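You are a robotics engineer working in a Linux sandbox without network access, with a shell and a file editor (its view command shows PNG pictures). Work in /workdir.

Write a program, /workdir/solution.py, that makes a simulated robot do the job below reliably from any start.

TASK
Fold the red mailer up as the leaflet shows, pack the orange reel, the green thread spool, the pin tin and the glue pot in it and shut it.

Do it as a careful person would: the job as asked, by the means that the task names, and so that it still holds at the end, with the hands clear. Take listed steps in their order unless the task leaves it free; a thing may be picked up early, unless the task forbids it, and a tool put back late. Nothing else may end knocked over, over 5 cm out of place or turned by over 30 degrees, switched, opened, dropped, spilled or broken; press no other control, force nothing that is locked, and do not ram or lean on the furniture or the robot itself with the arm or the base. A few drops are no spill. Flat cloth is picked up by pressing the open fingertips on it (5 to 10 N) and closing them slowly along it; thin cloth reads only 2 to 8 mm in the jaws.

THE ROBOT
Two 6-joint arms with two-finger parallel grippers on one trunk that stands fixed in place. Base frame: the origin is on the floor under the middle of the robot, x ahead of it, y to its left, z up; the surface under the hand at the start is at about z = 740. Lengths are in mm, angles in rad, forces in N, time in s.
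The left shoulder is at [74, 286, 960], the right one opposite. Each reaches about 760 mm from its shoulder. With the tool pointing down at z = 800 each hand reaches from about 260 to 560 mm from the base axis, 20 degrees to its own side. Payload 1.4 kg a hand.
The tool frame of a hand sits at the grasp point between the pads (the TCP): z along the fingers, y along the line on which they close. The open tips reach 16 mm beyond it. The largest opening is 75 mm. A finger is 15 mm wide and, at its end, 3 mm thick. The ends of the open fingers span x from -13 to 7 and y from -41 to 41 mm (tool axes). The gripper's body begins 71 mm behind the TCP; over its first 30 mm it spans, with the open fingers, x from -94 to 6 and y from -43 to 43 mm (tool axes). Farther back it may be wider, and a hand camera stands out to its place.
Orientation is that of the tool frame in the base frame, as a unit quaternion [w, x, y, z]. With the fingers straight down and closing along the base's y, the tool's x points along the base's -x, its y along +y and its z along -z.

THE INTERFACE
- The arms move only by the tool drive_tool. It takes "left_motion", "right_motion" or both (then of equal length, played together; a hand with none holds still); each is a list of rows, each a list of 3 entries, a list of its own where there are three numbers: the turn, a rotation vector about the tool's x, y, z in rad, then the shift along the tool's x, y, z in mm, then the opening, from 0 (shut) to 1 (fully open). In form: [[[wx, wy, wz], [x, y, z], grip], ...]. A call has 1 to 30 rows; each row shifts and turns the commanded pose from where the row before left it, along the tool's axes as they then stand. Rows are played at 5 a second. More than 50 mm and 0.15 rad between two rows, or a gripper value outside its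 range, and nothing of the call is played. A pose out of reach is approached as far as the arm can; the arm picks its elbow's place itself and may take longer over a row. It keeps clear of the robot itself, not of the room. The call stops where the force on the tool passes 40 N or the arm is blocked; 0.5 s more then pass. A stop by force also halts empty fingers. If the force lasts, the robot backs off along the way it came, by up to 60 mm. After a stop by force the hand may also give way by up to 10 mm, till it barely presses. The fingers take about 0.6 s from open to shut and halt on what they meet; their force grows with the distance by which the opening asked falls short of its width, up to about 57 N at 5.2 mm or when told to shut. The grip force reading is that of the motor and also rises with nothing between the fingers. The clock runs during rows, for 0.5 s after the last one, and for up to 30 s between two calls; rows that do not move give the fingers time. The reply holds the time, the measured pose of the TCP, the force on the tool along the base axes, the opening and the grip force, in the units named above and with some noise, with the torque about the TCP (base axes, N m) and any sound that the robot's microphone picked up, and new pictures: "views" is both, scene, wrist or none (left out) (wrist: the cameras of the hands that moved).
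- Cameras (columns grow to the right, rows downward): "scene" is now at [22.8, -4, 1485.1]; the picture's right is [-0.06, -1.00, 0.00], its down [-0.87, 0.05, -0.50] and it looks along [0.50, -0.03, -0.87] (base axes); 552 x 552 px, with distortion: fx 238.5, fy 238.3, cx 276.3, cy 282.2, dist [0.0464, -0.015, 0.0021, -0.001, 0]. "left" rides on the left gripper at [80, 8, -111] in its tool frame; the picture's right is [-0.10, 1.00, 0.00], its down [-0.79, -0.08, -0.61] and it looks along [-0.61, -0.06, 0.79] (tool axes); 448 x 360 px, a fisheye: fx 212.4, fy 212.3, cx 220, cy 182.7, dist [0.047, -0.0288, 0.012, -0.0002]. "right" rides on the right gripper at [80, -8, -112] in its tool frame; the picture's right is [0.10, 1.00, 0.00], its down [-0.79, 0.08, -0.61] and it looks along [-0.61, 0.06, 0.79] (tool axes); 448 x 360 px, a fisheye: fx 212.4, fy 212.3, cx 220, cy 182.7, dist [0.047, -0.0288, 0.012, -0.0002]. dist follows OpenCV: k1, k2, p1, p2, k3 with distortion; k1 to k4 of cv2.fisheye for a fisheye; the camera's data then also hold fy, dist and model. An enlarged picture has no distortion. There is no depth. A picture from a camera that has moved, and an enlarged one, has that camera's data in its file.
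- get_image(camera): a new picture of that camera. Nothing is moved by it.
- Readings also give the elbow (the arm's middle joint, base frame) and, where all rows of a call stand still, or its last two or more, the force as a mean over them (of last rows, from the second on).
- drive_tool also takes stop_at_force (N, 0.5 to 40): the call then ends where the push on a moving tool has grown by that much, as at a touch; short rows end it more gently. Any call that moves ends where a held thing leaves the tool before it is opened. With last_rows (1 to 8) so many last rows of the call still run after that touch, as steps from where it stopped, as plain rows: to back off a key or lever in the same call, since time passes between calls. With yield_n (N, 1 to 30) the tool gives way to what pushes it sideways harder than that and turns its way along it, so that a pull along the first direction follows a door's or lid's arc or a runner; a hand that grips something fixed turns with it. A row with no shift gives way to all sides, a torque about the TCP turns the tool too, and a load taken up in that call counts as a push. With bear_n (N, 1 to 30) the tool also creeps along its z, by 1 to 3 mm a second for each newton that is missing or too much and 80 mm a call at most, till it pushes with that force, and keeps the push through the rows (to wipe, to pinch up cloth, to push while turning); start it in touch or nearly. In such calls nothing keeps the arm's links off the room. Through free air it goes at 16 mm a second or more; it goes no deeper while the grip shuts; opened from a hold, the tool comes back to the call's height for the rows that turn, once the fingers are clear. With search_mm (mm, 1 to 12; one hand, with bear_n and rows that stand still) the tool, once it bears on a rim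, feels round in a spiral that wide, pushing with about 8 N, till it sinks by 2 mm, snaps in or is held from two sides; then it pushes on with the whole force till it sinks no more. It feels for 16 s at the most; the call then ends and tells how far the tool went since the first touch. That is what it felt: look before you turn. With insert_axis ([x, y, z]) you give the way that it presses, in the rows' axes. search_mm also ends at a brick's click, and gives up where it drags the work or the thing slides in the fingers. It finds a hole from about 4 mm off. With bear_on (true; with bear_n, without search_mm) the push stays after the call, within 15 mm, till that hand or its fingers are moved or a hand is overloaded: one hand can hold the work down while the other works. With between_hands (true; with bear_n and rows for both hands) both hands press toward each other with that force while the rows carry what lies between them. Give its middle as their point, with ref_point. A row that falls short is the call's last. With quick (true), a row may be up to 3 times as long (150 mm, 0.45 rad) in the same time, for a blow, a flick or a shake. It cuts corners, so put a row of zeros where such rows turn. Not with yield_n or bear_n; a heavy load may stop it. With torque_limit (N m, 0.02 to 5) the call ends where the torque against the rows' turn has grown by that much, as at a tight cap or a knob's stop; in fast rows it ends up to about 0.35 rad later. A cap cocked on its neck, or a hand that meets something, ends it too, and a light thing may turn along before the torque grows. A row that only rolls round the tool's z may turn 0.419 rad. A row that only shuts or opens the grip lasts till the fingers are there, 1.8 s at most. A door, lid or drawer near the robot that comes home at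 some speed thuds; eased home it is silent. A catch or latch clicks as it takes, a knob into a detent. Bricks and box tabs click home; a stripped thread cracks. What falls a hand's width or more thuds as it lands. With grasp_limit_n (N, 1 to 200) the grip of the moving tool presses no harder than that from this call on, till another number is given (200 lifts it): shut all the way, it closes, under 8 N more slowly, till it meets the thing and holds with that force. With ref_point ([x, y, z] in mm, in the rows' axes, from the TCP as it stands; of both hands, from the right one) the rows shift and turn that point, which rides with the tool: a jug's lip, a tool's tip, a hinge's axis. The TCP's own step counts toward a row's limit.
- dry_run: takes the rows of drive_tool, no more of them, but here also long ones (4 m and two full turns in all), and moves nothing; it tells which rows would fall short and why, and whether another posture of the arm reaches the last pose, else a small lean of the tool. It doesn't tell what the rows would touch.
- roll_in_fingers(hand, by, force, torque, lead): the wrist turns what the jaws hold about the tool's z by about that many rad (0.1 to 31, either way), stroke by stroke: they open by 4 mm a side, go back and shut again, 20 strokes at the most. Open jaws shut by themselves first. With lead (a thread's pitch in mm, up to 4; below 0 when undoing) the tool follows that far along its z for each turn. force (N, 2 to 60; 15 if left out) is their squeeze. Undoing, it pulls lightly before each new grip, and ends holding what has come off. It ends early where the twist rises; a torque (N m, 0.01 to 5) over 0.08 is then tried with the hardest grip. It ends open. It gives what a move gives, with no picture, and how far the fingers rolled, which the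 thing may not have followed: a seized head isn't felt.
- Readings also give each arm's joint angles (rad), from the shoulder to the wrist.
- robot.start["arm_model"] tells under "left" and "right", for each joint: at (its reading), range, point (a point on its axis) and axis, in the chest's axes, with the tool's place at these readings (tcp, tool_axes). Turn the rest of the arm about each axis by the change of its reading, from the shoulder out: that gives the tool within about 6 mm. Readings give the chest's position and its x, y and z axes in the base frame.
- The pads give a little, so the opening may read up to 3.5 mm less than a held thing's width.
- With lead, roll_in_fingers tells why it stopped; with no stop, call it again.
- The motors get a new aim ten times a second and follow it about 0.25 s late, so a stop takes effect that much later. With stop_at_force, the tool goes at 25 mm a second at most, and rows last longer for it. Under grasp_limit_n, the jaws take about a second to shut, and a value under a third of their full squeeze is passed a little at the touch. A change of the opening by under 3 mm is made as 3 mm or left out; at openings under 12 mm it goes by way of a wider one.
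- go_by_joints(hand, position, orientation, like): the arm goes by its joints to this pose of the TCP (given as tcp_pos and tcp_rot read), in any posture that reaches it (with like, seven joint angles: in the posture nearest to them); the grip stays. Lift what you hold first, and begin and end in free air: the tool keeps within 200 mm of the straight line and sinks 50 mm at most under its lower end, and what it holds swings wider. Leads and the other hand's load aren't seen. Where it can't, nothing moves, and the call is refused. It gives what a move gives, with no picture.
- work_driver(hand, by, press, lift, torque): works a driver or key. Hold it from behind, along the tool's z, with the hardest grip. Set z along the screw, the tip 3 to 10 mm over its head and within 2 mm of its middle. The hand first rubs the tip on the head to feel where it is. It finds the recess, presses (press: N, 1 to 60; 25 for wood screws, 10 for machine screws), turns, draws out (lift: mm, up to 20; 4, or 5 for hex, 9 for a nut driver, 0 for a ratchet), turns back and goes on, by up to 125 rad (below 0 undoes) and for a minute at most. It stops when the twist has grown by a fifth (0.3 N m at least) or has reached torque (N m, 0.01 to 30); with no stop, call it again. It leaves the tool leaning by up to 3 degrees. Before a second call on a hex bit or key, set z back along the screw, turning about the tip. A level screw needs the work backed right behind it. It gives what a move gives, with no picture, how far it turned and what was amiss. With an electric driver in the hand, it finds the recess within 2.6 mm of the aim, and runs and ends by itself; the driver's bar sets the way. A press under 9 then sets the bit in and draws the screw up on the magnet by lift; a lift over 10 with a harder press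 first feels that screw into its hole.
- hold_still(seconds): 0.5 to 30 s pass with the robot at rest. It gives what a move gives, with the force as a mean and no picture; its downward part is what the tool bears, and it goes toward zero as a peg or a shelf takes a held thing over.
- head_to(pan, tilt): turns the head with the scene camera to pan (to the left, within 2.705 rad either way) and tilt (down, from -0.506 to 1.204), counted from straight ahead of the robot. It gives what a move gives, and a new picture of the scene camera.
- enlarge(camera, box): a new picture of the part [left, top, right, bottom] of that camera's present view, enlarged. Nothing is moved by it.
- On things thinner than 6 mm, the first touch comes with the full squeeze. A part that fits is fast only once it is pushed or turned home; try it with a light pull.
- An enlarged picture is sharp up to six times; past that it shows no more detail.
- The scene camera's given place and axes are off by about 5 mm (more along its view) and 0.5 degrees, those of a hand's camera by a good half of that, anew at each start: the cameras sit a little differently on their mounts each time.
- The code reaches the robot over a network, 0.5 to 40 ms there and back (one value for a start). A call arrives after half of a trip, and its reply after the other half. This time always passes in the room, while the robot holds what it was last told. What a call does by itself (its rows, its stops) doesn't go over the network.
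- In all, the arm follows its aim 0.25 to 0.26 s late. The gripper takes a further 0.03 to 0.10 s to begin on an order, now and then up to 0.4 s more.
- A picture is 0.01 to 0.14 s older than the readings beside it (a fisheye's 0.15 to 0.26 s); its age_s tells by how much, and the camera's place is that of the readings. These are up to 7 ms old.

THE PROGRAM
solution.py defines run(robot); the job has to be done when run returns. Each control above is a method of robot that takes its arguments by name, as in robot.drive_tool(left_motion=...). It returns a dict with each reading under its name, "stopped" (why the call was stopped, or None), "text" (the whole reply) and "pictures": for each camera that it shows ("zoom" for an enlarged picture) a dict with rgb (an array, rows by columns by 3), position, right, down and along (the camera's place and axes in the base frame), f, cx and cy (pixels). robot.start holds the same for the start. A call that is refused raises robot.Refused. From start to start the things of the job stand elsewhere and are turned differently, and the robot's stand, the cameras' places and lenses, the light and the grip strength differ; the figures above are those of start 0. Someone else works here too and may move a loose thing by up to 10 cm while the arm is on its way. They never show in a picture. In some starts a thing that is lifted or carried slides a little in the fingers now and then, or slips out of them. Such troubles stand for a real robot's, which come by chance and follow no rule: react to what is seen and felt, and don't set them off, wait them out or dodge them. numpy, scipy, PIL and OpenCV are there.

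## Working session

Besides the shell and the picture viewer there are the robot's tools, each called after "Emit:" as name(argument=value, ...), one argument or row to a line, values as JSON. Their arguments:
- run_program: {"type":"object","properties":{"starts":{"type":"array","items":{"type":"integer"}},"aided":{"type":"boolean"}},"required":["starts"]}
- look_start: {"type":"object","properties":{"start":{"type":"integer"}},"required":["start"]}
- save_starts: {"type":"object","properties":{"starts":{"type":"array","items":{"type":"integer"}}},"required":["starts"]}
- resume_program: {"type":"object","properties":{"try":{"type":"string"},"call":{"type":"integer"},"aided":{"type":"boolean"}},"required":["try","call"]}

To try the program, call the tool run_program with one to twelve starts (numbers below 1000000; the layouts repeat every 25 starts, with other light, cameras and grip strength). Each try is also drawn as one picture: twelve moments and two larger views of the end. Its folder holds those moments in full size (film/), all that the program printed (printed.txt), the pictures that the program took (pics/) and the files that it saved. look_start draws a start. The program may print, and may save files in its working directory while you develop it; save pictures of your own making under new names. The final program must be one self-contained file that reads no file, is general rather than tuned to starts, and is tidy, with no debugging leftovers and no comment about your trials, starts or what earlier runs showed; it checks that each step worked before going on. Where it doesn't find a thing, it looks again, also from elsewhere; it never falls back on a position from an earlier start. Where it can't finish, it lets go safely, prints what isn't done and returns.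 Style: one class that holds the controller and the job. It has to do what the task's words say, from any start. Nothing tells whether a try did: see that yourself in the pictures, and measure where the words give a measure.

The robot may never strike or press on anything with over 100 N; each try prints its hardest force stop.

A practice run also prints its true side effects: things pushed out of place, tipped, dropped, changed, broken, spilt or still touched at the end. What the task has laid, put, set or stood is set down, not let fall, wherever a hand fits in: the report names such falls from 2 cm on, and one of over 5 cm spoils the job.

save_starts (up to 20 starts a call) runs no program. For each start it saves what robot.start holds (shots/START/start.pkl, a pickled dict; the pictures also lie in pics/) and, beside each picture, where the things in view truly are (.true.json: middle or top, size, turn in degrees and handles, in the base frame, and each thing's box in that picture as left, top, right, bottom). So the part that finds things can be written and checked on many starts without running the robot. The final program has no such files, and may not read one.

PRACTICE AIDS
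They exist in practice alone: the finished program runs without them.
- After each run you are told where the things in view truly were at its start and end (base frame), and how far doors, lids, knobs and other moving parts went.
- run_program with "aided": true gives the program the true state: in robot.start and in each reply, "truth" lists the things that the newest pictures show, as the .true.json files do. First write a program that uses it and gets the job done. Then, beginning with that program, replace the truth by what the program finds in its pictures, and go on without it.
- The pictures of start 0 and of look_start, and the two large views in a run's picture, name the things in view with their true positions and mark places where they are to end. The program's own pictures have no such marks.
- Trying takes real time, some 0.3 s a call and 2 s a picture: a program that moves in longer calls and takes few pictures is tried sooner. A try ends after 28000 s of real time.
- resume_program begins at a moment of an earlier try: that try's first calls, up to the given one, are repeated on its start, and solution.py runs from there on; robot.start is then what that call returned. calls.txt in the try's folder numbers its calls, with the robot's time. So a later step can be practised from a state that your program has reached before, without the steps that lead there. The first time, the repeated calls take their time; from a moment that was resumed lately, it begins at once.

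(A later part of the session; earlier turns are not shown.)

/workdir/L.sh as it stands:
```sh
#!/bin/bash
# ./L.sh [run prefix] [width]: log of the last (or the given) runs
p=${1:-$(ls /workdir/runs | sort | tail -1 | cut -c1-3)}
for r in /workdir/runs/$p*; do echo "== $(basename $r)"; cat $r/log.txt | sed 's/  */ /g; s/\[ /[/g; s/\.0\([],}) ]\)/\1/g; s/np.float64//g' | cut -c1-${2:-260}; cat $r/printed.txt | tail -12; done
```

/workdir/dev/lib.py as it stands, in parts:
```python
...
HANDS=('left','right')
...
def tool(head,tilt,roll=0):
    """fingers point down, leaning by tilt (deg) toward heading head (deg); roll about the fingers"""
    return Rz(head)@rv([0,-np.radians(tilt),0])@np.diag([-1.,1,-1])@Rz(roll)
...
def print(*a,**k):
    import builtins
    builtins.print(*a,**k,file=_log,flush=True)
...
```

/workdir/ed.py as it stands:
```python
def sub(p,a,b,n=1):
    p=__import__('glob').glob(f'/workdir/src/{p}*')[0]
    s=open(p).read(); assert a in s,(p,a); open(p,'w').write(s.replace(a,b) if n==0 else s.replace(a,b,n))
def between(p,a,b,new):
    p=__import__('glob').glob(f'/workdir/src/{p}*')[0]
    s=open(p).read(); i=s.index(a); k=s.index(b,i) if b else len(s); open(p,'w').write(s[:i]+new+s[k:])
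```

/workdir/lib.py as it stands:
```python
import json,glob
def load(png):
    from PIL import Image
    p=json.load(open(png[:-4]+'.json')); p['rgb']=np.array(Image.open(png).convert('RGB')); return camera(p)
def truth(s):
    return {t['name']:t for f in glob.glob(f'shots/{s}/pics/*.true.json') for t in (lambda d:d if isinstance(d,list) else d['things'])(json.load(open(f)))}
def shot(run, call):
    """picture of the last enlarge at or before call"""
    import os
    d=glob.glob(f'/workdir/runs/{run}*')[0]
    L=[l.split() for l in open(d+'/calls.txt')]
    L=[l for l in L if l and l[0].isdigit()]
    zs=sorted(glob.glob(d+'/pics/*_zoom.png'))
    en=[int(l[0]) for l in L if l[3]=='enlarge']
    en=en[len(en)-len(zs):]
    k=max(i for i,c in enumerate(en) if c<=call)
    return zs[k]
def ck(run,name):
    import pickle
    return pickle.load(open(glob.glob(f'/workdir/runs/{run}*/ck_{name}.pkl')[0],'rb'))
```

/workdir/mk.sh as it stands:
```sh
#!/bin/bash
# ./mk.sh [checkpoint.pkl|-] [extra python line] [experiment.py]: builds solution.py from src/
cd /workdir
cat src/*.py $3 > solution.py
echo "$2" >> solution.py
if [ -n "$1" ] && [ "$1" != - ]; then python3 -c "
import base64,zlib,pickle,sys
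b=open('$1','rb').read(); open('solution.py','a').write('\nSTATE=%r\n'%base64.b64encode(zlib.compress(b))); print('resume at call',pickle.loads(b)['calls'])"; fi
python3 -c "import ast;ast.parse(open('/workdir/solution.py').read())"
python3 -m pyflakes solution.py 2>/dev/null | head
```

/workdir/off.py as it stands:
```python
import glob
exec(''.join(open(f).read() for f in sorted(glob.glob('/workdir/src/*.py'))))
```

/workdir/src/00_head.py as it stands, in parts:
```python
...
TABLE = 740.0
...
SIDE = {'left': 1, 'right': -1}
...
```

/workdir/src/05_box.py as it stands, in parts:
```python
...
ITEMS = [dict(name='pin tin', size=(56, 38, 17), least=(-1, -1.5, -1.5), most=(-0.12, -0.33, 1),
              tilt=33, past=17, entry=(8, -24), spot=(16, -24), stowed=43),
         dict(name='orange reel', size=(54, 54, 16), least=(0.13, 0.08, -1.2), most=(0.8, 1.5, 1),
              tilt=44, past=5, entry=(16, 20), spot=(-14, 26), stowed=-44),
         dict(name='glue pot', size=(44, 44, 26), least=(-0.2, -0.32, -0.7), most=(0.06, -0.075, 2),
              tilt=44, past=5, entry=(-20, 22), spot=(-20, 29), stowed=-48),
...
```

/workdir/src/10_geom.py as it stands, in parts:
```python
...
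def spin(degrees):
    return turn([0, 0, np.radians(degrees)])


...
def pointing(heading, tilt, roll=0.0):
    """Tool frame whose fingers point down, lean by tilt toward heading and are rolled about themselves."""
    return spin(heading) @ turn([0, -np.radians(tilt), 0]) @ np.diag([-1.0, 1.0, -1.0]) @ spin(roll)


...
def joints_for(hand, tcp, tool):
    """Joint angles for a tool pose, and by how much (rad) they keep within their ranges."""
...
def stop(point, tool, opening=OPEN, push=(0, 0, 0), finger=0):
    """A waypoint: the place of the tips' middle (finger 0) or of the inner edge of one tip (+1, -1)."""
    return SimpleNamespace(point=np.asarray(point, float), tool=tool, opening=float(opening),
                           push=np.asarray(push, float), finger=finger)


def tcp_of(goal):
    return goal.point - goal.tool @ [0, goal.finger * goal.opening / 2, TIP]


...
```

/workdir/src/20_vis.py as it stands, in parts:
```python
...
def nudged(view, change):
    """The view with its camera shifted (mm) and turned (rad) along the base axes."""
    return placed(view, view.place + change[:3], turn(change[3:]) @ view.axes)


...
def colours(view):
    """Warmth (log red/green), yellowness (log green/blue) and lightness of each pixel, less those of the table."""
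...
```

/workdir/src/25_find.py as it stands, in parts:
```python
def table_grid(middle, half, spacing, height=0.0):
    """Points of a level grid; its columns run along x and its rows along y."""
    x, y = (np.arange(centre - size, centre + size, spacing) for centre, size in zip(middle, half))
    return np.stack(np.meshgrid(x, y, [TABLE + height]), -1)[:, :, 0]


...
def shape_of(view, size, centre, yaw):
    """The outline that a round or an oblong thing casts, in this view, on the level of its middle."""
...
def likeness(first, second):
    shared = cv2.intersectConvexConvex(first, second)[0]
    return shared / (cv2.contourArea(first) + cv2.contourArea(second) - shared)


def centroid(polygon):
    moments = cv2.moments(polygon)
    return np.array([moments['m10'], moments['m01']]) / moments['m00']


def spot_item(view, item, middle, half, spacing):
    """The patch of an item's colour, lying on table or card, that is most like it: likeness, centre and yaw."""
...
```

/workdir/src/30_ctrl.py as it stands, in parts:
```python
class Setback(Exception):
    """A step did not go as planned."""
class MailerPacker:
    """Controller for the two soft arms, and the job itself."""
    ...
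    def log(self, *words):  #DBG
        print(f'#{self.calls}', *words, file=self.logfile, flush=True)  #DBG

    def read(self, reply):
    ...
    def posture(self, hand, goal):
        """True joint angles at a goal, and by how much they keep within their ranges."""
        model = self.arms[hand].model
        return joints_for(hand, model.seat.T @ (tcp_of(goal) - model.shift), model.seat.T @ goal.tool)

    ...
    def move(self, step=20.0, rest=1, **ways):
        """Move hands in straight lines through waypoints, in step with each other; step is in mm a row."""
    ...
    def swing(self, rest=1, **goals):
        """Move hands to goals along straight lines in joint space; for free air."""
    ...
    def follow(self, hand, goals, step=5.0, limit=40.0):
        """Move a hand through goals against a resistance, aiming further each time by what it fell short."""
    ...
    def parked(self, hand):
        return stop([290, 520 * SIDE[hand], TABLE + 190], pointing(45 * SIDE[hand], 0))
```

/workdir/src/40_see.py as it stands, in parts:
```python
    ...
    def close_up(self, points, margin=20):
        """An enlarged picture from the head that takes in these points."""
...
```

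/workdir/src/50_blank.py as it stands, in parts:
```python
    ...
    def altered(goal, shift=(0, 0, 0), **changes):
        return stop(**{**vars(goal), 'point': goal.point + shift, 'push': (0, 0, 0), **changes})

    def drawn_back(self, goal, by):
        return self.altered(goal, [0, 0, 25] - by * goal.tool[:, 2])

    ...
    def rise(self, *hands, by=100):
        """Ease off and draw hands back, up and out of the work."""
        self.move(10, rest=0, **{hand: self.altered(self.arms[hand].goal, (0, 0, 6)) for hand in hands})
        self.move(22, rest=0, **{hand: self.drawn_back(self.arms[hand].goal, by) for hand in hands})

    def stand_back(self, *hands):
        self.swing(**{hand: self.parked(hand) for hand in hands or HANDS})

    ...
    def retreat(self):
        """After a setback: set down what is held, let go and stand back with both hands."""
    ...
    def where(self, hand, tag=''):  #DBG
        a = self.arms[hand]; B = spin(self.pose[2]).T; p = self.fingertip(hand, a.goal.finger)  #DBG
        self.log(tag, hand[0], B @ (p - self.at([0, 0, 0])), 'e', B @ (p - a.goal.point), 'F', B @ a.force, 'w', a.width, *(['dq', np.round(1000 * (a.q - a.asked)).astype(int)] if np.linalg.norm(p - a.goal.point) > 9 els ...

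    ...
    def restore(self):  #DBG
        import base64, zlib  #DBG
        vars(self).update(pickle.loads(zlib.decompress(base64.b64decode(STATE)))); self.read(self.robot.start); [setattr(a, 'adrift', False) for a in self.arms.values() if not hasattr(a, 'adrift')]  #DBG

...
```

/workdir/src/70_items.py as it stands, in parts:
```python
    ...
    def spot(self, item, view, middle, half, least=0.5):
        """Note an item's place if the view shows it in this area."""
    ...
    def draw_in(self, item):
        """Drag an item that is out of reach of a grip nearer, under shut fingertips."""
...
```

View /workdir/pics/m1.png

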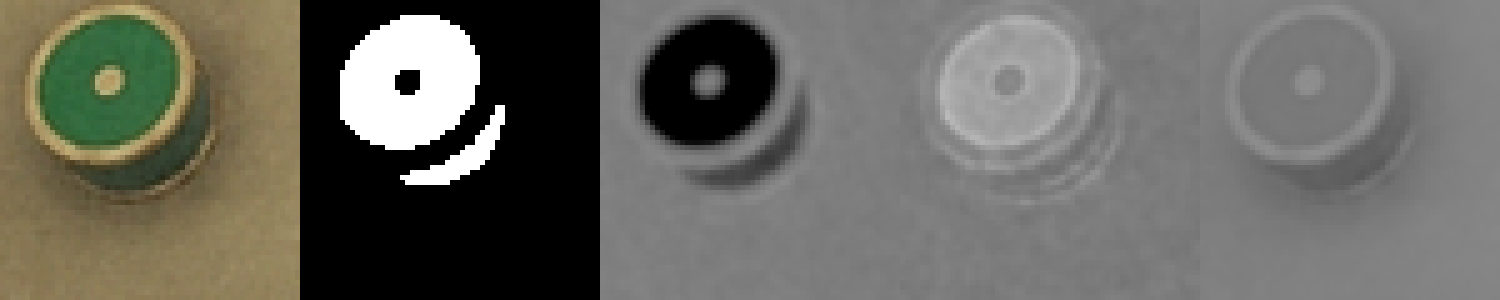

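```bash
cd /workdir && python3 - <<'E'
exec(open('ed.py').read())
between('25',"def shape_of","def likeness",'''def shape_of(view, size, centre, yaw, whole):
    """The outline that a round or an oblong thing, or just its top's label, casts on the level of its middle."""
    angles = np.radians(np.arange(0, 360, 15))
    plan = np.column_stack([np.cos(angles), np.sin(angles), 0 * angles])
    plan = (plan if size[0] == size[1] else np.sign(plan.round(3))) * size * (0.5 if whole else 0.43)
    points = np.vstack([plan @ spin(yaw).T + centre + [0, 0, end * size[2] / 2] for end in (1, -1)[:1 + whole]])
    points -= view.place
    return cv2.convexHull((view.place + points * (centre[2] - view.place[2]) / points[:, 2:])[:, :2].astype('f4'))


''')
between('25',"        centre = seen + [*(seen","    return max(found",'''        for whole in (True, False):
            centre = seen + [*(seen[:2] - centroid(shape_of(view, item.size, seen, 0, whole))), 0]
            found += [(likeness(outline, shape_of(view, item.size, centre, yaw, whole)) - 0.05 * (not whole), centre, yaw)
                      for yaw in ([0] if item.size[0] == item.size[1] else range(-90, 90, 2))]
''')
between('70',"    def find_item","    @staticmethod",'''    def search_table(self, item, least):
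        """Look for an item from the head: where it last was, then all over the table."""
        side = SIDE[item.hand] if item.hand else 1
        areas = [((500, y * side), (320, 240)) for y in (330, -330, 0, 620, -620)]
        return any(self.spot(item, self.close_up(table_grid(middle, half, 20).reshape(-1, 3), 5), middle, half, least)
                   for middle, half in ([] if item.place is None else [(item.place[:2], (130, 130))]) + areas)

    def find_item(self, item):
        """Find an item; if it does not show, look again with the hands elsewhere, and be less strict."""
        if self.search_table(item, 0.5):
            return
        self.swing(**{hand: self.altered(self.parked(hand), (-190, 60 * SIDE[hand], 40)) for hand in HANDS})
        found = self.search_table(item, 0.5) or self.search_table(item, 0.3)
        self.stand_back()
        if not found:
            raise Setback(f'the {item.name} is not to be seen')

''')
E
python3 - <<'E'
exec(open('/workdir/off.py').read());exec(open('/workdir/lib.py').read())
import re
for hand in HANDS:
    g=stop([100,580*SIDE[hand],TABLE+230],pointing(45*SIDE[hand],0)); print(joints_for(hand,tcp_of(g),g.tool))
for d in sorted(glob.glob('runs/074*')):
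    out=[]
    for l in open(d+'/log.txt'):
        m=re.match(r"#(\d+) spot (.*?) ([\d.]+) \(array\(\[(.*?)\]\), 'err', array\(\[(.*?)\]\)",l)
        if m and int(m[1])<130 and len(out)<7:
            it=SimpleNamespace(**[i for i in ITEMS if i['name']==m[2]][0]); p=np.array(eval(m[4])); t=p-np.array(eval(m[5]))
            try: v=colours(nudged(load(shot(d[5:],int(m[1]))),ck(d[5:],'cal')['head_error']))
            except Exception as e: continue
            s,c,y=spot_item(v,it,p,(130,130),1.05)
            out.append(f"{m[2].split()[-1]} {m[3]}>{s:.2f} {np.linalg.norm(p-t):.0f}>{np.linalg.norm(c[:2]-t) if c is not None else -1:.0f}")
    print(d[5:],' | '.join(out))
E
```

```text
(array([-1.3,  0.2,  1.6,  1.4,  1.6, -0.6]), np.float64(0.17954756800774008))
(array([-1.3,  0.2,  1.6,  1.4,  1.6, -0.6]), np.float64(0.17954756800774008))
074_start0 tin 0.9>0.91 2>3 | reel 0.72>0.79 6>2 | pot 0.9>0.92 3>3 | spool 0.62>0.69 3>3 | pot 0.92>0.92 3>3 | pot 0.91>0.91 3>3 | tin 0.92>0.92 2>2
074_start11 tin 0.86>0.88 4>4 | reel 0.69>0.78 5>3 | pot 0.91>0.92 4>3 | spool 0.62>0.68 3>2 | tin 0.88>0.89 3>3 | reel 0.82>0.82 2>2 | reel 0.83>0.82 2>2
074_start13 tin 0.88>0.90 3>3 | reel 0.68>0.81 5>2 | pot 0.9>0.93 3>3 | spool 0.65>0.68 2>1 | spool 0.72>0.72 1>1 | reel 0.83>0.83 2>2 | reel 0.84>0.83 2>2
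074_start16 tin 0.84>0.86 1>1 | reel 0.71>0.80 5>3 | pot 0.89>0.90 3>3 | spool 0.63>0.66 2>1 | reel 0.83>0.84 2>2 | spool 0.71>0.72 0>0 | tin 0.87>0.87 1>1
074_start18 tin 0.84>0.88 3>3 | reel 0.7>0.81 6>3 | pot 0.89>0.91 4>4 | spool 0.63>0.67 2>2 | tin 0.88>0.87 3>3 | pot 0.91>0.91 3>3 | pot 0.91>0.91 3>3
074_start2 tin 0.84>0.92 2>50 | reel 0.75>0.00 3>-1 | pot 0.91>0.94 3>24 | spool 0.45>0.68 7>23 | spool 0.61>0.68 2>22 | tin 0.88>0.00 2>-1 | tin 0.88>0.00 2>-1
074_start20 tin 0.9>0.92 6>6 | reel 0.7>0.80 6>4 | pot 0.92>0.94 6>6 | spool 0.45>0.67 8>4 | spool 0.32>0.68 7>3 | tin 0.92>0.92 6>6 | reel 0.82>0.82 3>3
074_start5 tin 0.86>0.89 4>4 | reel 0.65>0.76 7>4 | pot 0.94>0.94 4>4 | spool 0.64>0.69 1>2 | spool 0.71>0.72 1>1 | tin 0.89>0.89 4>4 | tin 0.88>0.88 5>5
```

```bash
cd /workdir && python3 - <<'E'
exec(open('/workdir/off.py').read());exec(open('/workdir/lib.py').read())
t=truth(10); print({k:(v['centre'],v['yaw']) for k,v in t.items() if 'yaw' in v and 'centre' in v})
c=np.array(t['pin tin']['centre']); r=c[:2]-[60,-300]; print(np.hypot(*r),np.degrees(np.arctan2(r[1],r[0])))
h0=np.degrees(np.arctan2(r[1],r[0]))
for tilt in (45,50,55,60,65,70):
  out=[]
  for roll in (-90,90):
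    for veer in (-15,0,15):
      R=max(R for R in range(600,800,2) if (lambda g:joints_for('right',tcp_of(g),g.tool)[1]>0)(stop([60,-300,756]+spin(h0)@[R,0,0],pointing(h0+veer,tilt,roll),0)))
      out.append((roll,veer,R))
  print(tilt,out)
E
cat ex/*.py | tail -30
```

```text
{'red mailer': ([476.0, 43.0, 741.0], 158.0), 'orange reel': ([419.0, 251.0, 748.0], 119.0), 'green thread spool': ([546.0, 239.0, 753.0], -1.0), 'pin tin': ([764.0, -145.0, 748.0], -47.0), 'glue pot': ([511.0, -327.0, 753.0], -135.0)}
720.8612904019747 12.41673365201935
45 [(-90, -15, 686), (-90, 0, 708), (-90, 15, 716), (90, -15, 716), (90, 0, 708), (90, 15, 686)]
50 [(-90, -15, 700), (-90, 0, 722), (-90, 15, 730), (90, -15, 730), (90, 0, 722), (90, 15, 700)]
55 [(-90, -15, 712), (-90, 0, 734), (-90, 15, 742), (90, -15, 742), (90, 0, 734), (90, 15, 712)]
60 [(-90, -15, 722), (-90, 0, 744), (-90, 15, 750), (90, -15, 750), (90, 0, 744), (90, 15, 722)]
65 [(-90, -15, 728), (-90, 0, 750), (-90, 15, 758), (90, -15, 758), (90, 0, 750), (90, 15, 728)]
70 [(-90, -15, 732), (-90, 0, 754), (-90, 15, 762), (90, -15, 762), (90, 0, 754), (90, 15, 732)]
      ('A',lambda:j.carry(np.array([410,0,-90.]))),('ears1',lambda:j.turn_ears('right')),('ears',lambda:j.turn_ears('left')),
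      ('side1',lambda:j.roll_side('right')),('sides',lambda:j.roll_side('left')),('wing1',lambda:j.turn_wing('right')),('wings',lambda:j.turn_wing('left')),
      ('packed',lambda:[j.pack(i) for i in j.items] and None),('shut',j.shut)]

def run(robot):
    j=MailerPacker(robot); S=stages(j); names=[n for n,_ in S]
    if 'STATE' in globals(): j.restore(); S=S[names.index(j.stage)+1:]
    j.mute=()
    for name,step in S:
        try: ok=step()
        except Setback as e: j.log('== SETBACK',name,e); j.peek('=='); break
        j.peek('== '+name+' '+str(ok)); j.stage=name; j.checkpoint(name)
        if (ok is not None and not ok) or name==globals().get('LAST'): break
LAST='B'

def run(robot):
    j=MailerPacker(robot); j.restore()
    def goal(angle, squeeze, drive, radius=56):
        return j.on_arc('right', (159, 2), angle, radius, 15, squeeze, drive, opening=24, finger=1)
    pinned=False
    for k,(step,down,gap) in enumerate([(3,4,9)]*4+[(1,4,9)]*3+[(3,1.5,6)]*3):
        try:
            if not pinned: j.pin_floor('left',42,78,3); pinned=True
            j.land(40, right=goal(-2, 0, -down, 58 + gap))
            j.where('right',f'{k} landed')
            j.move(step, right=[goal(-2, 5, -down), goal(-2, 10, -down)])
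            j.where('right',f'{k} squeezed')
            j.move(5,right=[goal(-2,0,0),goal(10,0,0,80)])
        except Setback as e:
            j.log(k,'STOP',j.reply['text'][:900].replace('\n',' | ')); j.rise('right',by=40); j.withdraw('left'); pinned=False; j.survey()
```

```bash
cd /workdir && cat > ex/tin.py <<'E'

def run(robot):
    j=MailerPacker(robot); j.restore(); j.load=None
    j.items = [SimpleNamespace(**item, place=None, yaw=0.0, hand=None) for item in ITEMS]
    for a in j.arms.values(): a.adrift=False
    item=j.items[0]; hand='right'
    for k,mode in enumerate(['pad','hook','hook']):
        try:
            j.find_item(item)
            out=(item.place-[60,-300,0])*[1,1,0]; R=np.linalg.norm(out); out/=R; h=np.degrees(np.arctan2(out[1],out[0]))
            half=1/np.abs(spin(item.yaw).T@out/item.size*2).max()
            top=item.place+[0,0,8.5]
            if mode=='pad':
                g=stop(top-(half-7)*out,pointing(h,52,90),17,(0,0,-3),1)
                if g.tool[2,1]<0: g.finger=-1
            else: g=stop(top+(half+8)*out,pointing(h-15,63,90),0,(0,0,-3))
            j.log(mode,R,half,j.posture(hand,g))
            j.swing(rest=0,right=j.drawn_back(j.altered(g,(0,0,20)),70))
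            j.follow(hand,[j.altered(g,(0,0,u)) for u in (25,12,6)])
            j.where(hand,'over')
            j.move(3,right=g); j.where(hand,'down')
            j.close_up(item.place+np.array([[-60,-60,0],[60,60,0]]))
            for by in (12,30,55):
                j.move(4,right=j.altered(g,-by*out,push=g.push-2*out)); j.where(hand,f'drag {by}')
                j.close_up(item.place+np.array([[-60,-60,0],[60,60,0]])); j.log(j.truth['pin tin']['centre'],j.truth['pin tin']['yaw'])
            j.rise(hand,by=60); j.stand_back(hand)
        except Setback as e:
            j.log('SETBACK',e,j.reply['text'][:600].replace('\n',' | ')); j.retreat()
    j.find_item(item)
E
./mk.sh runs/067_start10/ck_cal.pkl "" ex/tin.py
```

```text
resume at call 46
```

Emit:
resume_program(
  try="067_start10",
  call=46,
  aided=true,
)

```text
start 10: the program ran to its end; ended at 146 s after 50 calls; force stops 0; side effects: none; picture: runs/075_start10/film.png
truly, at the start (base frame, mm): red mailer middle [476.0, 43.0, 741.0], turned 158.0 degrees; orange reel middle [419.0, 251.0, 748.0], turned 119.0 degrees; red mailer inside top [475.0, 39.0, 743.0], turned 158.0 degrees; green thread spool middle [546.0, 239.0, 753.0], turned -1.0 degrees; pin tin middle [764.0, -145.0, 748.0], turned -47.0 degrees; glue pot middle [511.0, -327.0, 753.0], turned -135.0 degrees; red mailer tuck flap middle [383.0, -190.0, 741.0], turned to -0.0 degrees (shut 90.0, open 0.0); red mailer right front ear middle [402.0, 164.0, 741.0], turned to -0.0 degrees (shut 90.0, open 0.0); red mailer lid middle [413.0, -115.0, 741.0], turned to -0.0 degrees (shut 90.0, open 0.0); red mailer right inner wall middle [302.0, 113.0, 741.0], turned to -0.0 degrees (shut 90.0, open 0.0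); red mailer right wall top middle [332.0, 101.0, 741.0], turned to -0.0 degrees (shut 90.0, open 0.0); red mailer right lid wing middle [316.0, -77.0, 741.0], turned to 0.0 degrees (shut 90.0, open 0.0); red mailer right outer wall middle [362.0, 89.0, 741.0], turned to -0.0 degrees (shut 90.0, open 0.0); red mailer left lid wing middle [509.0, -155.0, 741.0], turned to 0.0 degrees (shut 90.0, open 0.0); red mailer back wall middle [444.0, -37.0, 741.0], turned to -0.0 degrees (shut 90.0, open 0.0); red mailer front wall middle [508.0, 122.0, 741.0], turned to 0.0 degrees (shut 90.0, open 0.0)
truly, at the end (base frame, mm): red mailer middle [476.0, 43.0, 741.0], turned 158.0 degrees; orange reel middle [419.0, 251.0, 748.0], turned 119.0 degrees; red mailer inside top [475.0, 39.0, 743.0], turned 158.0 degrees; green thread spool middle [546.0, 239.0, 753.0], turned -1.0 degrees; pin tin middle [654.0, -173.0, 748.0], turned -52.0 degrees; glue pot middle [511.0, -327.0, 753.0], turned -135.0 degrees; red mailer tuck flap middle [383.0, -190.0, 741.0], turned to -0.0 degrees (shut 90.0, open 0.0); red mailer right front ear middle [402.0, 164.0, 741.0], turned to -0.0 degrees (shut 90.0, open 0.0)
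truly, parts that move: red mailer tuck flap turns from 90 (shut) to 0 (open) degrees: -0 at the start, -0 to -0 on the way, -0 at the end; red mailer right front ear turns from 90 (shut) to 0 (open) degrees: -0 at the start, -0 to -0 on the way, -0 at the end; red mailer lid turns from 90 (shut) to 0 (open) degrees: -0 at the start, -0 to -0 on the way, -0 at the end; red mailer right inner wall turns from 90 (shut) to 0 (open) degrees: -0 at the start, -0 to -0 on the way, -0 at the end; red mailer right wall top turns from 90 (shut) to 0 (open) degrees: -0 at the start, -0 to -0 on the way, -0 at the end; red mailer right lid wing turns from 90 (shut) to 0 (open) degrees: 0 at the start, 0 to 0 on the way, 0 at the end; red mailer right outer wall turns from 90 (shut) to 0 (open) degrees: -0 at the start, -0 to -0 on the way, -0 at the end; red mailer left lid wing turns from 90 (shut) to 0 (open) degrees: 0 at the start, 0 to 0 on the way, 0 at the end
```

```bash
cd /workdir && ./L.sh 075 220
```

```text
== 075_start10
#47 spot pin tin 0 None
#48 spot pin tin 0.85 (array([767.4, -145.8]), 'err', array([3.4, -0.8]), 5)
#48 pad 724.0186344350553 23.39727998779114 (array([0.1, 1.3, 1. , -0.1, 1.5, 1.5]), (0.4676349884095883))
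#52 over r [-328.3 75.6 29.4] e [-3.2 0.1 4.9] F [9.5 6.6 4.3] w 16.4
#53 down r [-331.5 73.8 27.1] e [-6. -2.4 10.1] F [4.5 3.4 5.7] w 16.4 dq [-4 -59 -9 -57 -20 0]
#55 drag 12 r [-313.5 83.8 11.6] e [2.1 0.9 -5.4] F [-8.5 -4.7 -0.8] w 16.2
#56 [765, -144, 748] -48.0
#57 drag 30 r [-298.5 93.1 10.6] e [2.1 0. -6.4] F [-10. -6.1 -1.9] w 16.2
#58 [765, -144, 748] -48.0
#59 drag 55 r [-277.1 105.8 12.2] e [2.9 -1.3 -4.8] F [-7.8 -5.1 -2.5] w 16.2
#60 [765, -144, 748] -48.0
#64 spot pin tin 0.88 (array([767.6, -144.9]), 'err', array([2.6, -0.9]), 6)
#64 hook 724.3865660843795 23.3786843381161 (array([0.2, 1.5, 0.7, -0.2, 1.8, 1.7]), (0.10402037661300745))
#68 over r [-363.5 48.2 19.5] e [2.8 -2.8 -4.8] F [11.6 6.9 4.7] w 0.0
#69 down r [-361.8 47.4 11.6] e [3. -1. -5.4] F [9.3 7.2 6.7] w 0.0
#71 drag 12 r [-354.9 55.9 12.4] e [-0. 0.8 -4.6] F [-9.6 -7.5 -1.8] w 0.0
#72 [756, -147, 748] -48.0
#73 drag 30 r [-339.3 65.1 12.4] e [0.8 -0.2 -4.6] F [-9.2 -5.6 -1.6] w 0.0
#74 [739, -151, 748] -49.0
#75 drag 55 r [-319.9 79.3 13.7] e [-0.5 -0. -3.3] F [-8.6 -6.4 -0.9] w 0.0
#76 [716, -157, 748] -49.0
#80 spot pin tin 0.88 (array([711.6, -159.1]), 'err', array([2.6, -1.1]), 4)
#80 hook 666.6585101016116 22.35547243400518 (array([0.2, 1.3, 1.3, -0.5, 1.8, 1.7]), (0.36234218715081856))
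#84 over r [-316.9 82.3 23.8] e [2. -2.4 -1.4] F [8.6 4.6 4.3] w 0.0
#85 down r [-314.6 82.2 13.2] e [2.7 -0.9 -3.8] F [7.5 6. 8. ] w 0.0
#87 drag 12 r [-307.2 90.3 13.2] e [0.3 0.4 -3.8] F [-8.1 -4.5 -1.5] w 0.0
#88 [700, -162, 748] -51.0
#89 drag 30 r [-292.4 100.6 14.3] e [0.1 0.6 -2.7] F [-6.5 -3.8 -0.8] w 0.0
#90 [682, -166, 748] -51.0
#91 drag 55 r [-272.8 114.4 14.6] e [-0.9 0.4 -2.4] F [-5.1 -4.1 -0.9] w 0.0
#92 [659, -172, 748] -51.0
#96 spot pin tin 0.89 (array([657. , -173.3]), 'err', array([3. , -0.3]), 4)
```

```bash
cd /workdir && python3 - <<'E'
exec(open('ed.py').read())
between('70',"    def draw_in","    def pick",'''    def draw_in(self, item):
        """Hook shut fingertips over the far edge of an item that is out of reach of a grip, and drag it nearer."""
        hand, side = item.hand, SIDE[item.hand]
        heading = np.degrees(np.arctan2(item.place[1] - 300 * side, item.place[0] - 60))
        outward, round_one = spin(heading)[:, 0], item.size[0] == item.size[1]
        half = 0.5 / np.abs(spin(heading if round_one else item.yaw).T @ outward / item.size).max()
        hook = stop(item.place + (half + 8) * outward + [0, 0, item.size[2] / 2],
                    pointing(heading + 15 * side, 63, -90 * side), 0, (0, 0, -3))
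        self.swing(rest=0, **{hand: self.drawn_back(self.altered(hook, (0, 0, 20)), 70)})
        self.follow(hand, [self.altered(hook, (0, 0, up)) for up in (25, 12, 6)])
        self.move(3, **{hand: hook})
        self.move(4, **{hand: [self.altered(hook, -by * outward, push=hook.push - 2 * outward) for by in (12, 110)]})
        self.where(hand, 'drag')  #DBG
        self.move(5, rest=0, **{hand: self.altered(hook, [0, 0, 25] - 107 * outward)})

''')
E
./mk.sh - ""
```

```text
(no output)
```

Emit:
run_program(
  starts=[3,4,7,8,10,12,13,15,19,20,22,25],
  aided=true,
)

```text
start 3: the program ran to its end; ended at 851 s after 466 calls; force stops 0; side effects: none; picture: runs/076_start3/film.png
truly, at the start (base frame, mm): red mailer middle [475.0, -125.0, 741.0], turned 100.0 degrees; orange reel middle [268.0, 217.0, 748.0], turned -113.0 degrees; red mailer inside top [471.0, -126.0, 743.0], turned 100.0 degrees; green thread spool middle [360.0, 155.0, 753.0], turned 135.0 degrees; pin tin middle [254.0, -371.0, 748.0], turned -78.0 degrees; glue pot middle [365.0, -428.0, 753.0], turned 30.0 degrees; red mailer right lid wing middle [288.0, -53.0, 741.0], turned to 0.0 degrees (shut 90.0, open 0.0); red mailer right back ear middle [371.0, -27.0, 741.0], turned to 0.0 degrees (shut 90.0, open 0.0); red mailer left lid wing middle [324.0, -257.0, 741.0], turned to 0.0 degrees (shut 90.0, open 0.0); red mailer lid middle [307.0, -155.0, 741.0], turned to -0.0 degrees (shut 90.0, open 0.0); red mailer right wall top middle [447.0, 28.0, 741.0], turned to 0.0 degrees (shut 90.0, open 0.0); red mailer right inner wall middle [442.0, 60.0, 741.0], turned to 0.0 degrees (shut 90.0, open 0.0); red mailer right outer wall middle [453.0, -4.0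, 741.0], turned to -0.0 degrees (shut 90.0, open 0.0); red mailer tuck flap middle [227.0, -169.0, 741.0], turned to -0.0 degrees (shut 90.0, open 0.0); red mailer left back ear middle [411.0, -253.0, 741.0], turned to 0.0 degrees (shut 90.0, open 0.0); red mailer back wall middle [390.0, -140.0, 741.0], turned to -0.0 degrees (shut 90.0, open 0.0)
truly, at the end (base frame, mm): red mailer middle [346.0, -80.0, 797.0], turned -104.0 degrees; orange reel middle [457.0, 357.0, 748.0], turned -23.0 degrees; red mailer inside top [348.0, -81.0, 793.0], turned -104.0 degrees; green thread spool middle [562.0, 346.0, 753.0], turned -180.0 degrees; pin tin middle [473.0, -408.0, 748.0], turned -92.0 degrees; glue pot middle [365.0, -428.0, 753.0], turned 30.0 degrees; red mailer right wall top middle [358.0, -220.0, 806.0], turned to 57.4 degrees (shut 90.0, open 0.0); red mailer right outer wall middle [338.0, -195.0, 801.0], turned to 47.8 degrees (shut 90.0, open 0.0); red mailer right inner wall middle [376.0, -195.0, 808.0], turned to 57.5 degrees (shut 90.0, open 0.0); red mailer right front ear middle [343.0, -173.0, 832.0], turned to 89.2 degrees (shut 90.0, open 0.0); red mailer right back ear middle [361.0, -180.0, 766.0], turned to 83.8 degrees (shut 90.0, open 0.0); red mailer right lid wing middle [442.0, -212.0, 742.0], turned to 0.2 degrees (shut 90.0, open 0.0); red mailer front wall middle [363.0, -85.0, 857.0], turned to 92.2 degrees (shut 90.0, open 0.0)
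truly, parts that move: red mailer right lid wing turns from 90 (shut) to 0 (open) degrees: 0 at the start, 0 to 0.6 on the way, 0.2 at the end; red mailer right back ear turns from 90 (shut) to 0 (open) degrees: 0 at the start, -75 to 159.4 on the way, 83.8 at the end; red mailer left lid wing turns from 90 (shut) to 0 (open) degrees: 0 at the start, 0 to 0.4 on the way, 0.1 at the end; red mailer lid turns from 90 (shut) to 0 (open) degrees: -0 at the start, -13.2 to 10.8 on the way, -0.3 at the end; red mailer right wall top turns from 90 (shut) to 0 (open) degrees: 0 at the start, -0.2 to 98.4 on the way, 57.4 at the end; red mailer right inner wall turns from 90 (shut) to 0 (open) degrees: 0 at the start, 0 to 110.3 on the way, 57.5 at the end; red mailer right outer wall turns from 90 (shut) to 0 (open) degrees: -0 at the start, -0 to 90.5 on the way, 47.8 at the end; red mailer tuck flap turns from 90 (shut) to 0 (open) degrees: -0 at the start, -0 to 46.5 on the way, 17.6 at the end
Setback: the edge of the card cannot be lifted
Not done: rolling the right side, rolling the left side, folding the right wing, folding the left wing, packing the pin tin, packing the orange reel, packing the glue pot, packing the green thread spool, shutting the lid

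start 4: the program ran to its end; ended at 1472 s after 822 calls; force stops 1, the hardest at 40 N; side effects: orange reel was let fall 2 cm into its place; picture: runs/076_start4/film.png
truly, at the start (base frame, mm): red mailer middle [422.0, -47.0, 741.0], turned -74.0 degrees; orange reel middle [388.0, 238.0, 748.0], turned 33.0 degrees; red mailer inside top [426.0, -46.0, 743.0], turned -74.0 degrees; green thread spool middle [548.0, 208.0, 753.0], turned 175.0 degrees; pin tin middle [320.0, -359.0, 748.0], turned 100.0 degrees; glue pot middle [427.0, -370.0, 753.0], turned 153.0 degrees; red mailer right front ear middle [372.0, -181.0, 741.0], turned to -0.0 degrees (shut 90.0, open 0.0); red mailer left inner wall middle [372.0, 134.0, 741.0], turned to 0.0 degrees (shut 90.0, open 0.0); red mailer left wall top middle [381.0, 103.0, 741.0], turned to 0.0 degrees (shut 90.0, open 0.0); red mailer left front ear middle [310.0, 41.0, 741.0], turned to -0.0 degrees (shut 90.0, open 0.0); red mailer left outer wall middle [390.0, 71.0, 741.0], turned to -0.0 degrees (shut 90.0, open 0.0); red mailer right outer wall middle [455.0, -166.0, 741.0], turned to -0.0 degrees (shut 90.0, open 0.0); red mailer right wall top middle [464.0, -198.0, 741.0], turned to 0.0 degrees (shut 90.0, open 0.0); red mailer front wall middle [340.0, -70.0, 741.0], turned to 0.0 degrees (shut 90.0, open 0.0); red mailer right inner wall middle [473.0, -229.0, 741.0], turned to 0.0 degrees (shut 90.0, open 0.0); red mailer left back ear middle [473.0, 86.0, 741.0], turned to 0.0 degrees (shut 90.0, open 0.0)
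truly, at the end (base frame, mm): red mailer middle [417.0, 1.0, 741.0], turned -88.0 degrees; orange reel middle [446.0, -17.0, 751.0], turned 8.0 degrees; red mailer inside top [421.0, 1.0, 743.0], turned -88.0 degrees; green thread spool middle [511.0, 350.0, 753.0], turned -171.0 degrees; pin tin middle [396.0, -40.0, 751.0], turned 92.0 degrees; glue pot middle [419.0, -403.0, 753.0], turned 168.0 degrees
truly, parts that move: red mailer right front ear turns from 90 (shut) to 0 (open) degrees: -0 at the start, -74.9 to 167.1 on the way, 89.5 at the end; red mailer left inner wall turns from 90 (shut) to 0 (open) degrees: 0 at the start, 0 to 110.7 on the way, 105.4 at the end; red mailer left wall top turns from 90 (shut) to 0 (open) degrees: 0 at the start, -0.1 to 98.7 on the way, 70.1 at the end; red mailer left front ear turns from 90 (shut) to 0 (open) degrees: -0 at the start, -74.9 to 167.7 on the way, 89.5 at the end; red mailer left outer wall turns from 90 (shut) to 0 (open) degrees: -0 at the start, -0 to 90.4 on the way, 89.6 at the end; red mailer right outer wall turns from 90 (shut) to 0 (open) degrees: -0 at the start, -0 to 90.5 on the way, 89.5 at the end; red mailer right wall top turns from 90 (shut) to 0 (open) degrees: 0 at the start, -0.2 to 98.5 on the way, 85.5 at the end; red mailer front wall turns from 90 (shut) to 0 (open) degrees: 0 at the start, 0 to 161.7 on the way, 90.3 at the end
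Setback: stopped in row 4 (left hand): the force on the tool passed its limit at 40 N (the readings are from after the stop); the commanded pose is now the measured one
Setback: the grip missed the orange reel
Setback: the grip missed the orange reel
Setback: the orange reel does not come to its place in the box
Setback: the orange reel does not come to its place in the box
Not done: packing the orange reel, packing the glue pot, packing the green thread spool, shutting the lid

start 7: the program ran to its end; ended at 218 s after 179 calls; force stops 0; side effects: none; picture: runs/076_start7/film.png
truly, at the start (base frame, mm): red mailer middle [485.0, -96.0, 741.0], turned -94.0 degrees; orange reel middle [454.0, 232.0, 748.0], turned -117.0 degrees; red mailer inside top [489.0, -96.0, 743.0], turned -94.0 degrees; green thread spool middle [350.0, 134.0, 753.0], turned -84.0 degrees; pin tin middle [527.0, -379.0, 748.0], turned 38.0 degrees; glue pot middle [637.0, -408.0, 753.0], turned -61.0 degrees; red mailer left front ear middle [409.0, 25.0, 741.0], turned to -0.0 degrees (shut 90.0, open 0.0); red mailer front wall middle [399.0, -89.0, 741.0], turned to 0.0 degrees (shut 90.0, open 0.0); red mailer left outer wall middle [494.0, 27.0, 741.0], turned to -0.0 degrees (shut 90.0, open 0.0); red mailer left wall top middle [497.0, 60.0, 741.0], turned to 0.0 degrees (shut 90.0, open 0.0); red mailer left inner wall middle [499.0, 92.0, 741.0], turned to 0.0 degrees (shut 90.0, open 0.0); red mailer right front ear middle [392.0, -204.0, 741.0], turned to -0.0 degrees (shut 90.0, open 0.0); red mailer left back ear middle [578.0, 12.0, 741.0], turned to 0.0 degrees (shut 90.0, open 0.0); red mailer right outer wall middle [475.0, -218.0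, 741.0], turned to -0.0 degrees (shut 90.0, open 0.0); red mailer back wall middle [571.0, -102.0, 741.0], turned to -0.0 degrees (shut 90.0, open 0.0); red mailer right wall top middle [473.0, -251.0, 741.0], turned to 0.0 degrees (shut 90.0, open 0.0)
truly, at the end (base frame, mm): red mailer middle [485.0, -96.0, 741.0], turned -94.0 degrees; orange reel middle [408.0, 356.0, 748.0], turned -103.0 degrees; red mailer inside top [489.0, -96.0, 743.0], turned -94.0 degrees; green thread spool middle [702.0, 338.0, 753.0], turned -40.0 degrees; pin tin middle [409.0, -400.0, 748.0], turned 89.0 degrees; glue pot middle [637.0, -408.0, 753.0], turned -61.0 degrees; red mailer right inner wall middle [470.0, -283.0, 741.0], turned to 0.0 degrees (shut 90.0, open 0.0); red mailer right wall top middle [473.0, -251.0, 741.0], turned to 0.0 degrees (shut 90.0, open 0.0); red mailer right front ear middle [392.0, -204.0, 741.0], turned to -0.0 degrees (shut 90.0, open 0.0); red mailer right outer wall middle [475.0, -218.0, 741.0], turned to -0.0 degrees (shut 90.0, open 0.0)
truly, parts that move: red mailer left front ear turns from 90 (shut) to 0 (open) degrees: -0 at the start, -0 to -0 on the way, -0 at the end; red mailer front wall turns from 90 (shut) to 0 (open) degrees: 0 at the start, 0 to 0 on the way, 0 at the end; red mailer left outer wall turns from 90 (shut) to 0 (open) degrees: -0 at the start, -0 to -0 on the way, -0 at the end; red mailer left wall top turns from 90 (shut) to 0 (open) degrees: 0 at the start, 0 to 0 on the way, 0 at the end; red mailer left inner wall turns from 90 (shut) to 0 (open) degrees: 0 at the start, 0 to 0 on the way, 0 at the end; red mailer right front ear turns from 90 (shut) to 0 (open) degrees: -0 at the start, -0 to -0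 on the way, -0 at the end; red mailer left back ear turns from 90 (shut) to 0 (open) degrees: 0 at the start, 0 to 0 on the way, 0 at the end; red mailer right outer wall turns from 90 (shut) to 0 (open) degrees: -0 at the start, -0 to -0 on the way, -0 at the end
Setback: the green thread spool is no longer where it was
Setback: the green thread spool is no longer where it was
Setback: the green thread spool is no longer where it was
Setback: the green thread spool is no longer where it was
Not done: making room for it, creasing the tuck flap, raising the front and back walls, turning in the right ears, turning in the left ears, rolling the right side, rolling the left side, folding the right wing, folding the left wing, packing the pin tin, packing the orange reel, packing the glue pot, packing the green thread spool, shutting the lid

start 8: the program ran to its end; ended at 1617 s after 892 calls; force stops 1, the hardest at 40 N; side effects: none; picture: runs/076_start8/film.png
truly, at the start (base frame, mm): red mailer middle [436.0, 107.0, 741.0], turned -90.0 degrees; orange reel middle [599.0, 316.0, 748.0], turned -169.0 degrees; red mailer inside top [440.0, 107.0, 743.0], turned -90.0 degrees; green thread spool middle [366.0, 457.0, 753.0], turned 88.0 degrees; pin tin middle [590.0, -193.0, 748.0], turned 52.0 degrees; glue pot middle [357.0, -196.0, 753.0], turned 10.0 degrees; red mailer left front ear middle [351.0, 221.0, 741.0], turned to -0.0 degrees (shut 90.0, open 0.0); red mailer left outer wall middle [435.0, 230.0, 741.0], turned to -0.0 degrees (shut 90.0, open 0.0); red mailer left wall top middle [435.0, 262.0, 741.0], turned to 0.0 degrees (shut 90.0, open 0.0); red mailer left inner wall middle [435.0, 295.0, 741.0], turned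 to 0.0 degrees (shut 90.0, open 0.0); red mailer right front ear middle [351.0, -8.0, 741.0], turned to -0.0 degrees (shut 90.0, open 0.0); red mailer front wall middle [350.0, 106.0, 741.0], turned to 0.0 degrees (shut 90.0, open 0.0); red mailer left back ear middle [520.0, 222.0, 741.0], turned to 0.0 degrees (shut 90.0, open 0.0); red mailer right wall top middle [436.0, -49.0, 741.0], turned to 0.0 degrees (shut 90.0, open 0.0); red mailer right inner wall middle [436.0, -82.0, 741.0], turned to 0.0 degrees (shut 90.0, open 0.0); red mailer right outer wall middle [436.0, -16.0, 741.0], turned to -0.0 degrees (shut 90.0, open 0.0)
truly, at the end (base frame, mm): red mailer middle [524.0, -2.0, 741.0], turned -91.0 degrees; orange reel middle [440.0, 380.0, 748.0], turned -169.0 degrees; red mailer inside top [528.0, -2.0, 743.0], turned -91.0 degrees; green thread spool middle [366.0, 457.0, 753.0], turned 88.0 degrees; pin tin middle [517.0, -413.0, 748.0], turned -90.0 degrees; glue pot middle [408.0, -402.0, 753.0], turned -34.0 degrees
truly, parts that move: red mailer left front ear turns from 90 (shut) to 0 (open) degrees: -0 at the start, -38.4 to 165.3 on the way, 89.5 at the end; red mailer left outer wall turns from 90 (shut) to 0 (open) degrees: -0 at the start, -0.1 to 90.4 on the way, 89.5 at the end; red mailer left wall top turns from 90 (shut) to 0 (open) degrees: 0 at the start, 0 to 99 on the way, 86.9 at the end; red mailer left inner wall turns from 90 (shut) to 0 (open) degrees: 0 at the start, -0.1 to 109.7 on the way, 92.4 at the end; red mailer right front ear turns from 90 (shut) to 0 (open) degrees: -0 at the start, -38.4 to 163 on the way, 89.5 at the end; red mailer front wall turns from 90 (shut) to 0 (open) degrees: 0 at the start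, 0 to 151.4 on the way, 89.8 at the end; red mailer left back ear turns from 90 (shut) to 0 (open) degrees: 0 at the start, -70.1 to 163 on the way, 89.5 at the end; red mailer right wall top turns from 90 (shut) to 0 (open) degrees: 0 at the start, -0.1 to 99.1 on the way, 84.5 at the end
Setback: the edge of the card cannot be lifted
Setback: stopped in row 10 (left hand): the force on the tool passed its limit at 40 N (the readings are from after the stop); the commanded pose is now the measured one
Setback: the box does not come into place
Setback: the box does not come into place
Setback: the box does not come into place
Setback: the box does not come into place
Not done: folding the right wing, folding the left wing, packing the pin tin, packing the orange reel, packing the glue pot, packing the green thread spool, shutting the lid

start 10: the program ran to its end; ended at 1551 s after 848 calls; force stops 2, the hardest at 40 N; side effects: none; picture: runs/076_start10/film.png
truly, at the start (base frame, mm): red mailer middle [476.0, 43.0, 741.0], turned 158.0 degrees; orange reel middle [419.0, 251.0, 748.0], turned 119.0 degrees; red mailer inside top [475.0, 39.0, 743.0], turned 158.0 degrees; green thread spool middle [546.0, 239.0, 753.0], turned -1.0 degrees; pin tin middle [764.0, -145.0, 748.0], turned -47.0 degrees; glue pot middle [511.0, -327.0, 753.0], turned -135.0 degrees; red mailer tuck flap middle [383.0, -190.0, 741.0], turned to -0.0 degrees (shut 90.0, open 0.0); red mailer right front ear middle [402.0, 164.0, 741.0], turned to -0.0 degrees (shut 90.0, open 0.0); red mailer lid middle [413.0, -115.0, 741.0], turned to -0.0 degrees (shut 90.0, open 0.0); red mailer right inner wall middle [302.0, 113.0, 741.0], turned to -0.0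 degrees (shut 90.0, open 0.0); red mailer right wall top middle [332.0, 101.0, 741.0], turned to -0.0 degrees (shut 90.0, open 0.0); red mailer right lid wing middle [316.0, -77.0, 741.0], turned to 0.0 degrees (shut 90.0, open 0.0); red mailer right outer wall middle [362.0, 89.0, 741.0], turned to -0.0 degrees (shut 90.0, open 0.0); red mailer left lid wing middle [509.0, -155.0, 741.0], turned to 0.0 degrees (shut 90.0, open 0.0); red mailer back wall middle [444.0, -37.0, 741.0], turned to -0.0 degrees (shut 90.0, open 0.0); red mailer front wall middle [508.0, 122.0, 741.0], turned to 0.0 degrees (shut 90.0, open 0.0)
truly, at the end (base frame, mm): red mailer middle [418.0, -1.0, 741.0], turned -89.0 degrees; green thread spool middle [401.0, 19.0, 756.0], turned -2.0 degrees
truly, parts that move: red mailer tuck flap turns from 90 (shut) to 0 (open) degrees: -0 at the start, -0 to 115.2 on the way, 88.4 at the end; red mailer right front ear turns from 90 (shut) to 0 (open) degrees: -0 at the start, -74.9 to 167.3 on the way, 89.5 at the end; red mailer lid turns from 90 (shut) to 0 (open) degrees: -0 at the start, -5.9 to 91.1 on the way, 91.1 at the end; red mailer right inner wall turns from 90 (shut) to 0 (open) degrees: -0 at the start, -0.8 to 109.3 on the way, 96.2 at the end; red mailer right wall top turns from 90 (shut) to 0 (open) degrees: -0 at the start, -0.2 to 98.9 on the way, 83 at the end; red mailer right lid wing turns from 90 (shut) to 0 (open) degrees: 0 at the start, 0 to 172 on the way, 92.5 at the end; red mailer right outer wall turns from 90 (shut) to 0 (open) degrees: -0 at the start, -0.1 to 90.5 on the way, 89.6 at the end; red mailer left lid wing turns from 90 (shut) to 0 (open) degrees: 0 at the start, 0 to 170.3 on the way,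 116.8 at the end
Setback: stopped in row 5 (right hand): the force on the tool passed its limit at 40 N (the readings are from after the stop); the commanded pose is now the measured one
Setback: stopped in row 4 (left hand): the force on the tool passed its limit at 40 N (the readings are from after the stop); the commanded pose is now the measured one
The mailer is folded, packed and shut.

start 12: the program ran to its end; ended at 692 s after 456 calls; force stops 0; side effects: none; picture: runs/076_start12/film.png
truly, at the start (base frame, mm): red mailer middle [373.0, -74.0, 741.0], turned 115.0 degrees; orange reel middle [407.0, 182.0, 748.0], turned -148.0 degrees; red mailer inside top [369.0, -76.0, 743.0], turned 115.0 degrees; green thread spool middle [369.0, 300.0, 753.0], turned -48.0 degrees; pin tin middle [464.0, -344.0, 748.0], turned -51.0 degrees; glue pot middle [314.0, -416.0, 753.0], turned 65.0 degrees; red mailer right wall top middle [307.0, 67.0, 741.0], turned to 0.0 degrees (shut 90.0, open 0.0); red mailer right inner wall middle [293.0, 96.0, 741.0], turned to 0.0 degrees (shut 90.0, open 0.0); red mailer right outer wall middle [321.0, 37.0, 741.0], turned to -0.0 degrees (shut 90.0, open 0.0); red mailer right back ear middle [247.0, -6.0, 741.0], turned to 0.0 degrees (shut 90.0, open 0.0); red mailer right front ear middle [401.0, 66.0, 741.0], turned to -0.0 degrees (shut 90.0, open 0.0); red mailer right lid wing middle [174.0, -53.0, 741.0], turned to 0.0 degrees (shut 90.0, open 0.0); red mailer back wall middle [295.0, -111.0, 741.0], turned to -0.0 degrees (shut 90.0, open 0.0); red mailer left back ear middle [345.0, -214.0, 741.0], turned to 0.0 degrees (shut 90.0, open 0.0); red mailer left lid wing middle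 [262.0, -241.0, 741.0], turned to 0.0 degrees (shut 90.0, open 0.0); red mailer left outer wall middle [425.0, -186.0, 741.0], turned to -0.0 degrees (shut 90.0, open 0.0)
truly, at the end (base frame, mm): red mailer middle [384.0, 35.0, 742.0], turned 173.0 degrees; orange reel middle [647.0, 436.0, 748.0], turned -121.0 degrees; red mailer inside top [384.0, 31.0, 743.0], turned 173.0 degrees; green thread spool middle [627.0, 350.0, 753.0], turned -30.0 degrees; pin tin middle [425.0, -405.0, 748.0], turned -91.0 degrees; glue pot middle [314.0, -416.0, 753.0], turned 65.0 degrees; red mailer tuck flap middle [354.0, -215.0, 742.0], turned to 0.0 degrees (shut 90.0, open 0.0); red mailer right front ear middle [281.0, 133.0, 742.0], turned to 0.1 degrees (shut 90.0, open 0.0)
truly, parts that move: red mailer right wall top turns from 90 (shut) to 0 (open) degrees: 0 at the start, 0 to 0 on the way, 0 at the end; red mailer right inner wall turns from 90 (shut) to 0 (open) degrees: 0 at the start, 0 to 0 on the way, 0 at the end; red mailer right outer wall turns from 90 (shut) to 0 (open) degrees: -0 at the start, -0 to -0 on the way, -0 at the end; red mailer right back ear turns from 90 (shut) to 0 (open) degrees: 0 at the start, 0 to 0 on the way, 0 at the end; red mailer right front ear turns from 90 (shut) to 0 (open) degrees: -0 at the start, -0 to 0.1 on the way, 0.1 at the end; red mailer right lid wing turns from 90 (shut) to 0 (open) degrees: 0 at the start, 0 to 0 on the way, 0 at the end; red mailer back wall turns from 90 (shut) to 0 (open) degrees: -0 at the start, -0 to -0 on the way, 0 at the end; red mailer left back ear turns from 90 (shut) to 0 (open) degrees: 0 at the start, 0 to 0.5 on the way, 0 at the end
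Setback: the blank does not come into place
Setback: the blank does not come into place
Setback: the blank does not come into place
Setback: the blank does not come into place
Not done: creasing the tuck flap, raising the front and back walls, turning in the right ears, turning in the left ears, rolling the right side, rolling the left side, folding the right wing, folding the left wing, packing the pin tin, packing the orange reel, packing the glue pot, packing the green thread spool, shutting the lid

start 13: the program ran to its end; ended at 799 s after 445 calls; force stops 0; side effects: none; picture: runs/076_start13/film.png
truly, at the start (base frame, mm): red mailer middle [337.0, -34.0, 741.0], turned -105.0 degrees; orange reel middle [446.0, 334.0, 748.0], turned 167.0 degrees; red mailer inside top [340.0, -35.0, 743.0], turned -105.0 degrees; green thread spool middle [328.0, 351.0, 753.0], turned 114.0 degrees; pin tin middle [312.0, -332.0, 748.0], turned 51.0 degrees; glue pot middle [457.0, -304.0, 753.0], turned -109.0 degrees; red mailer left front ear middle [284.0, 98.0, 741.0], turned to -0.0 degrees (shut 90.0, open 0.0); red mailer front wall middle [254.0, -12.0, 741.0], turned to 0.0 degrees (shut 90.0, open 0.0); red mailer right front ear middle [225.0, -124.0, 741.0], turned to -0.0 degrees (shut 90.0, open 0.0); red mailer left outer wall middle [368.0, 84.0, 741.0], turned to -0.0 degrees (shut 90.0, open 0.0); red mailer right outer wall middle [305.0, -153.0, 741.0], turned to -0.0 degrees (shut 90.0, open 0.0); red mailer left wall top middle [377.0, 116.0, 741.0], turned to 0.0 degrees (shut 90.0, open 0.0); red mailer right wall top middle [296.0, -185.0, 741.0], turned to 0.0 degrees (shut 90.0, open 0.0); red mailer left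 inner wall middle [385.0, 147.0, 741.0], turned to 0.0 degrees (shut 90.0, open 0.0); red mailer right inner wall middle [288.0, -216.0, 741.0], turned to 0.0 degrees (shut 90.0, open 0.0); red mailer right back ear middle [389.0, -167.0, 741.0], turned to 0.0 degrees (shut 90.0, open 0.0)
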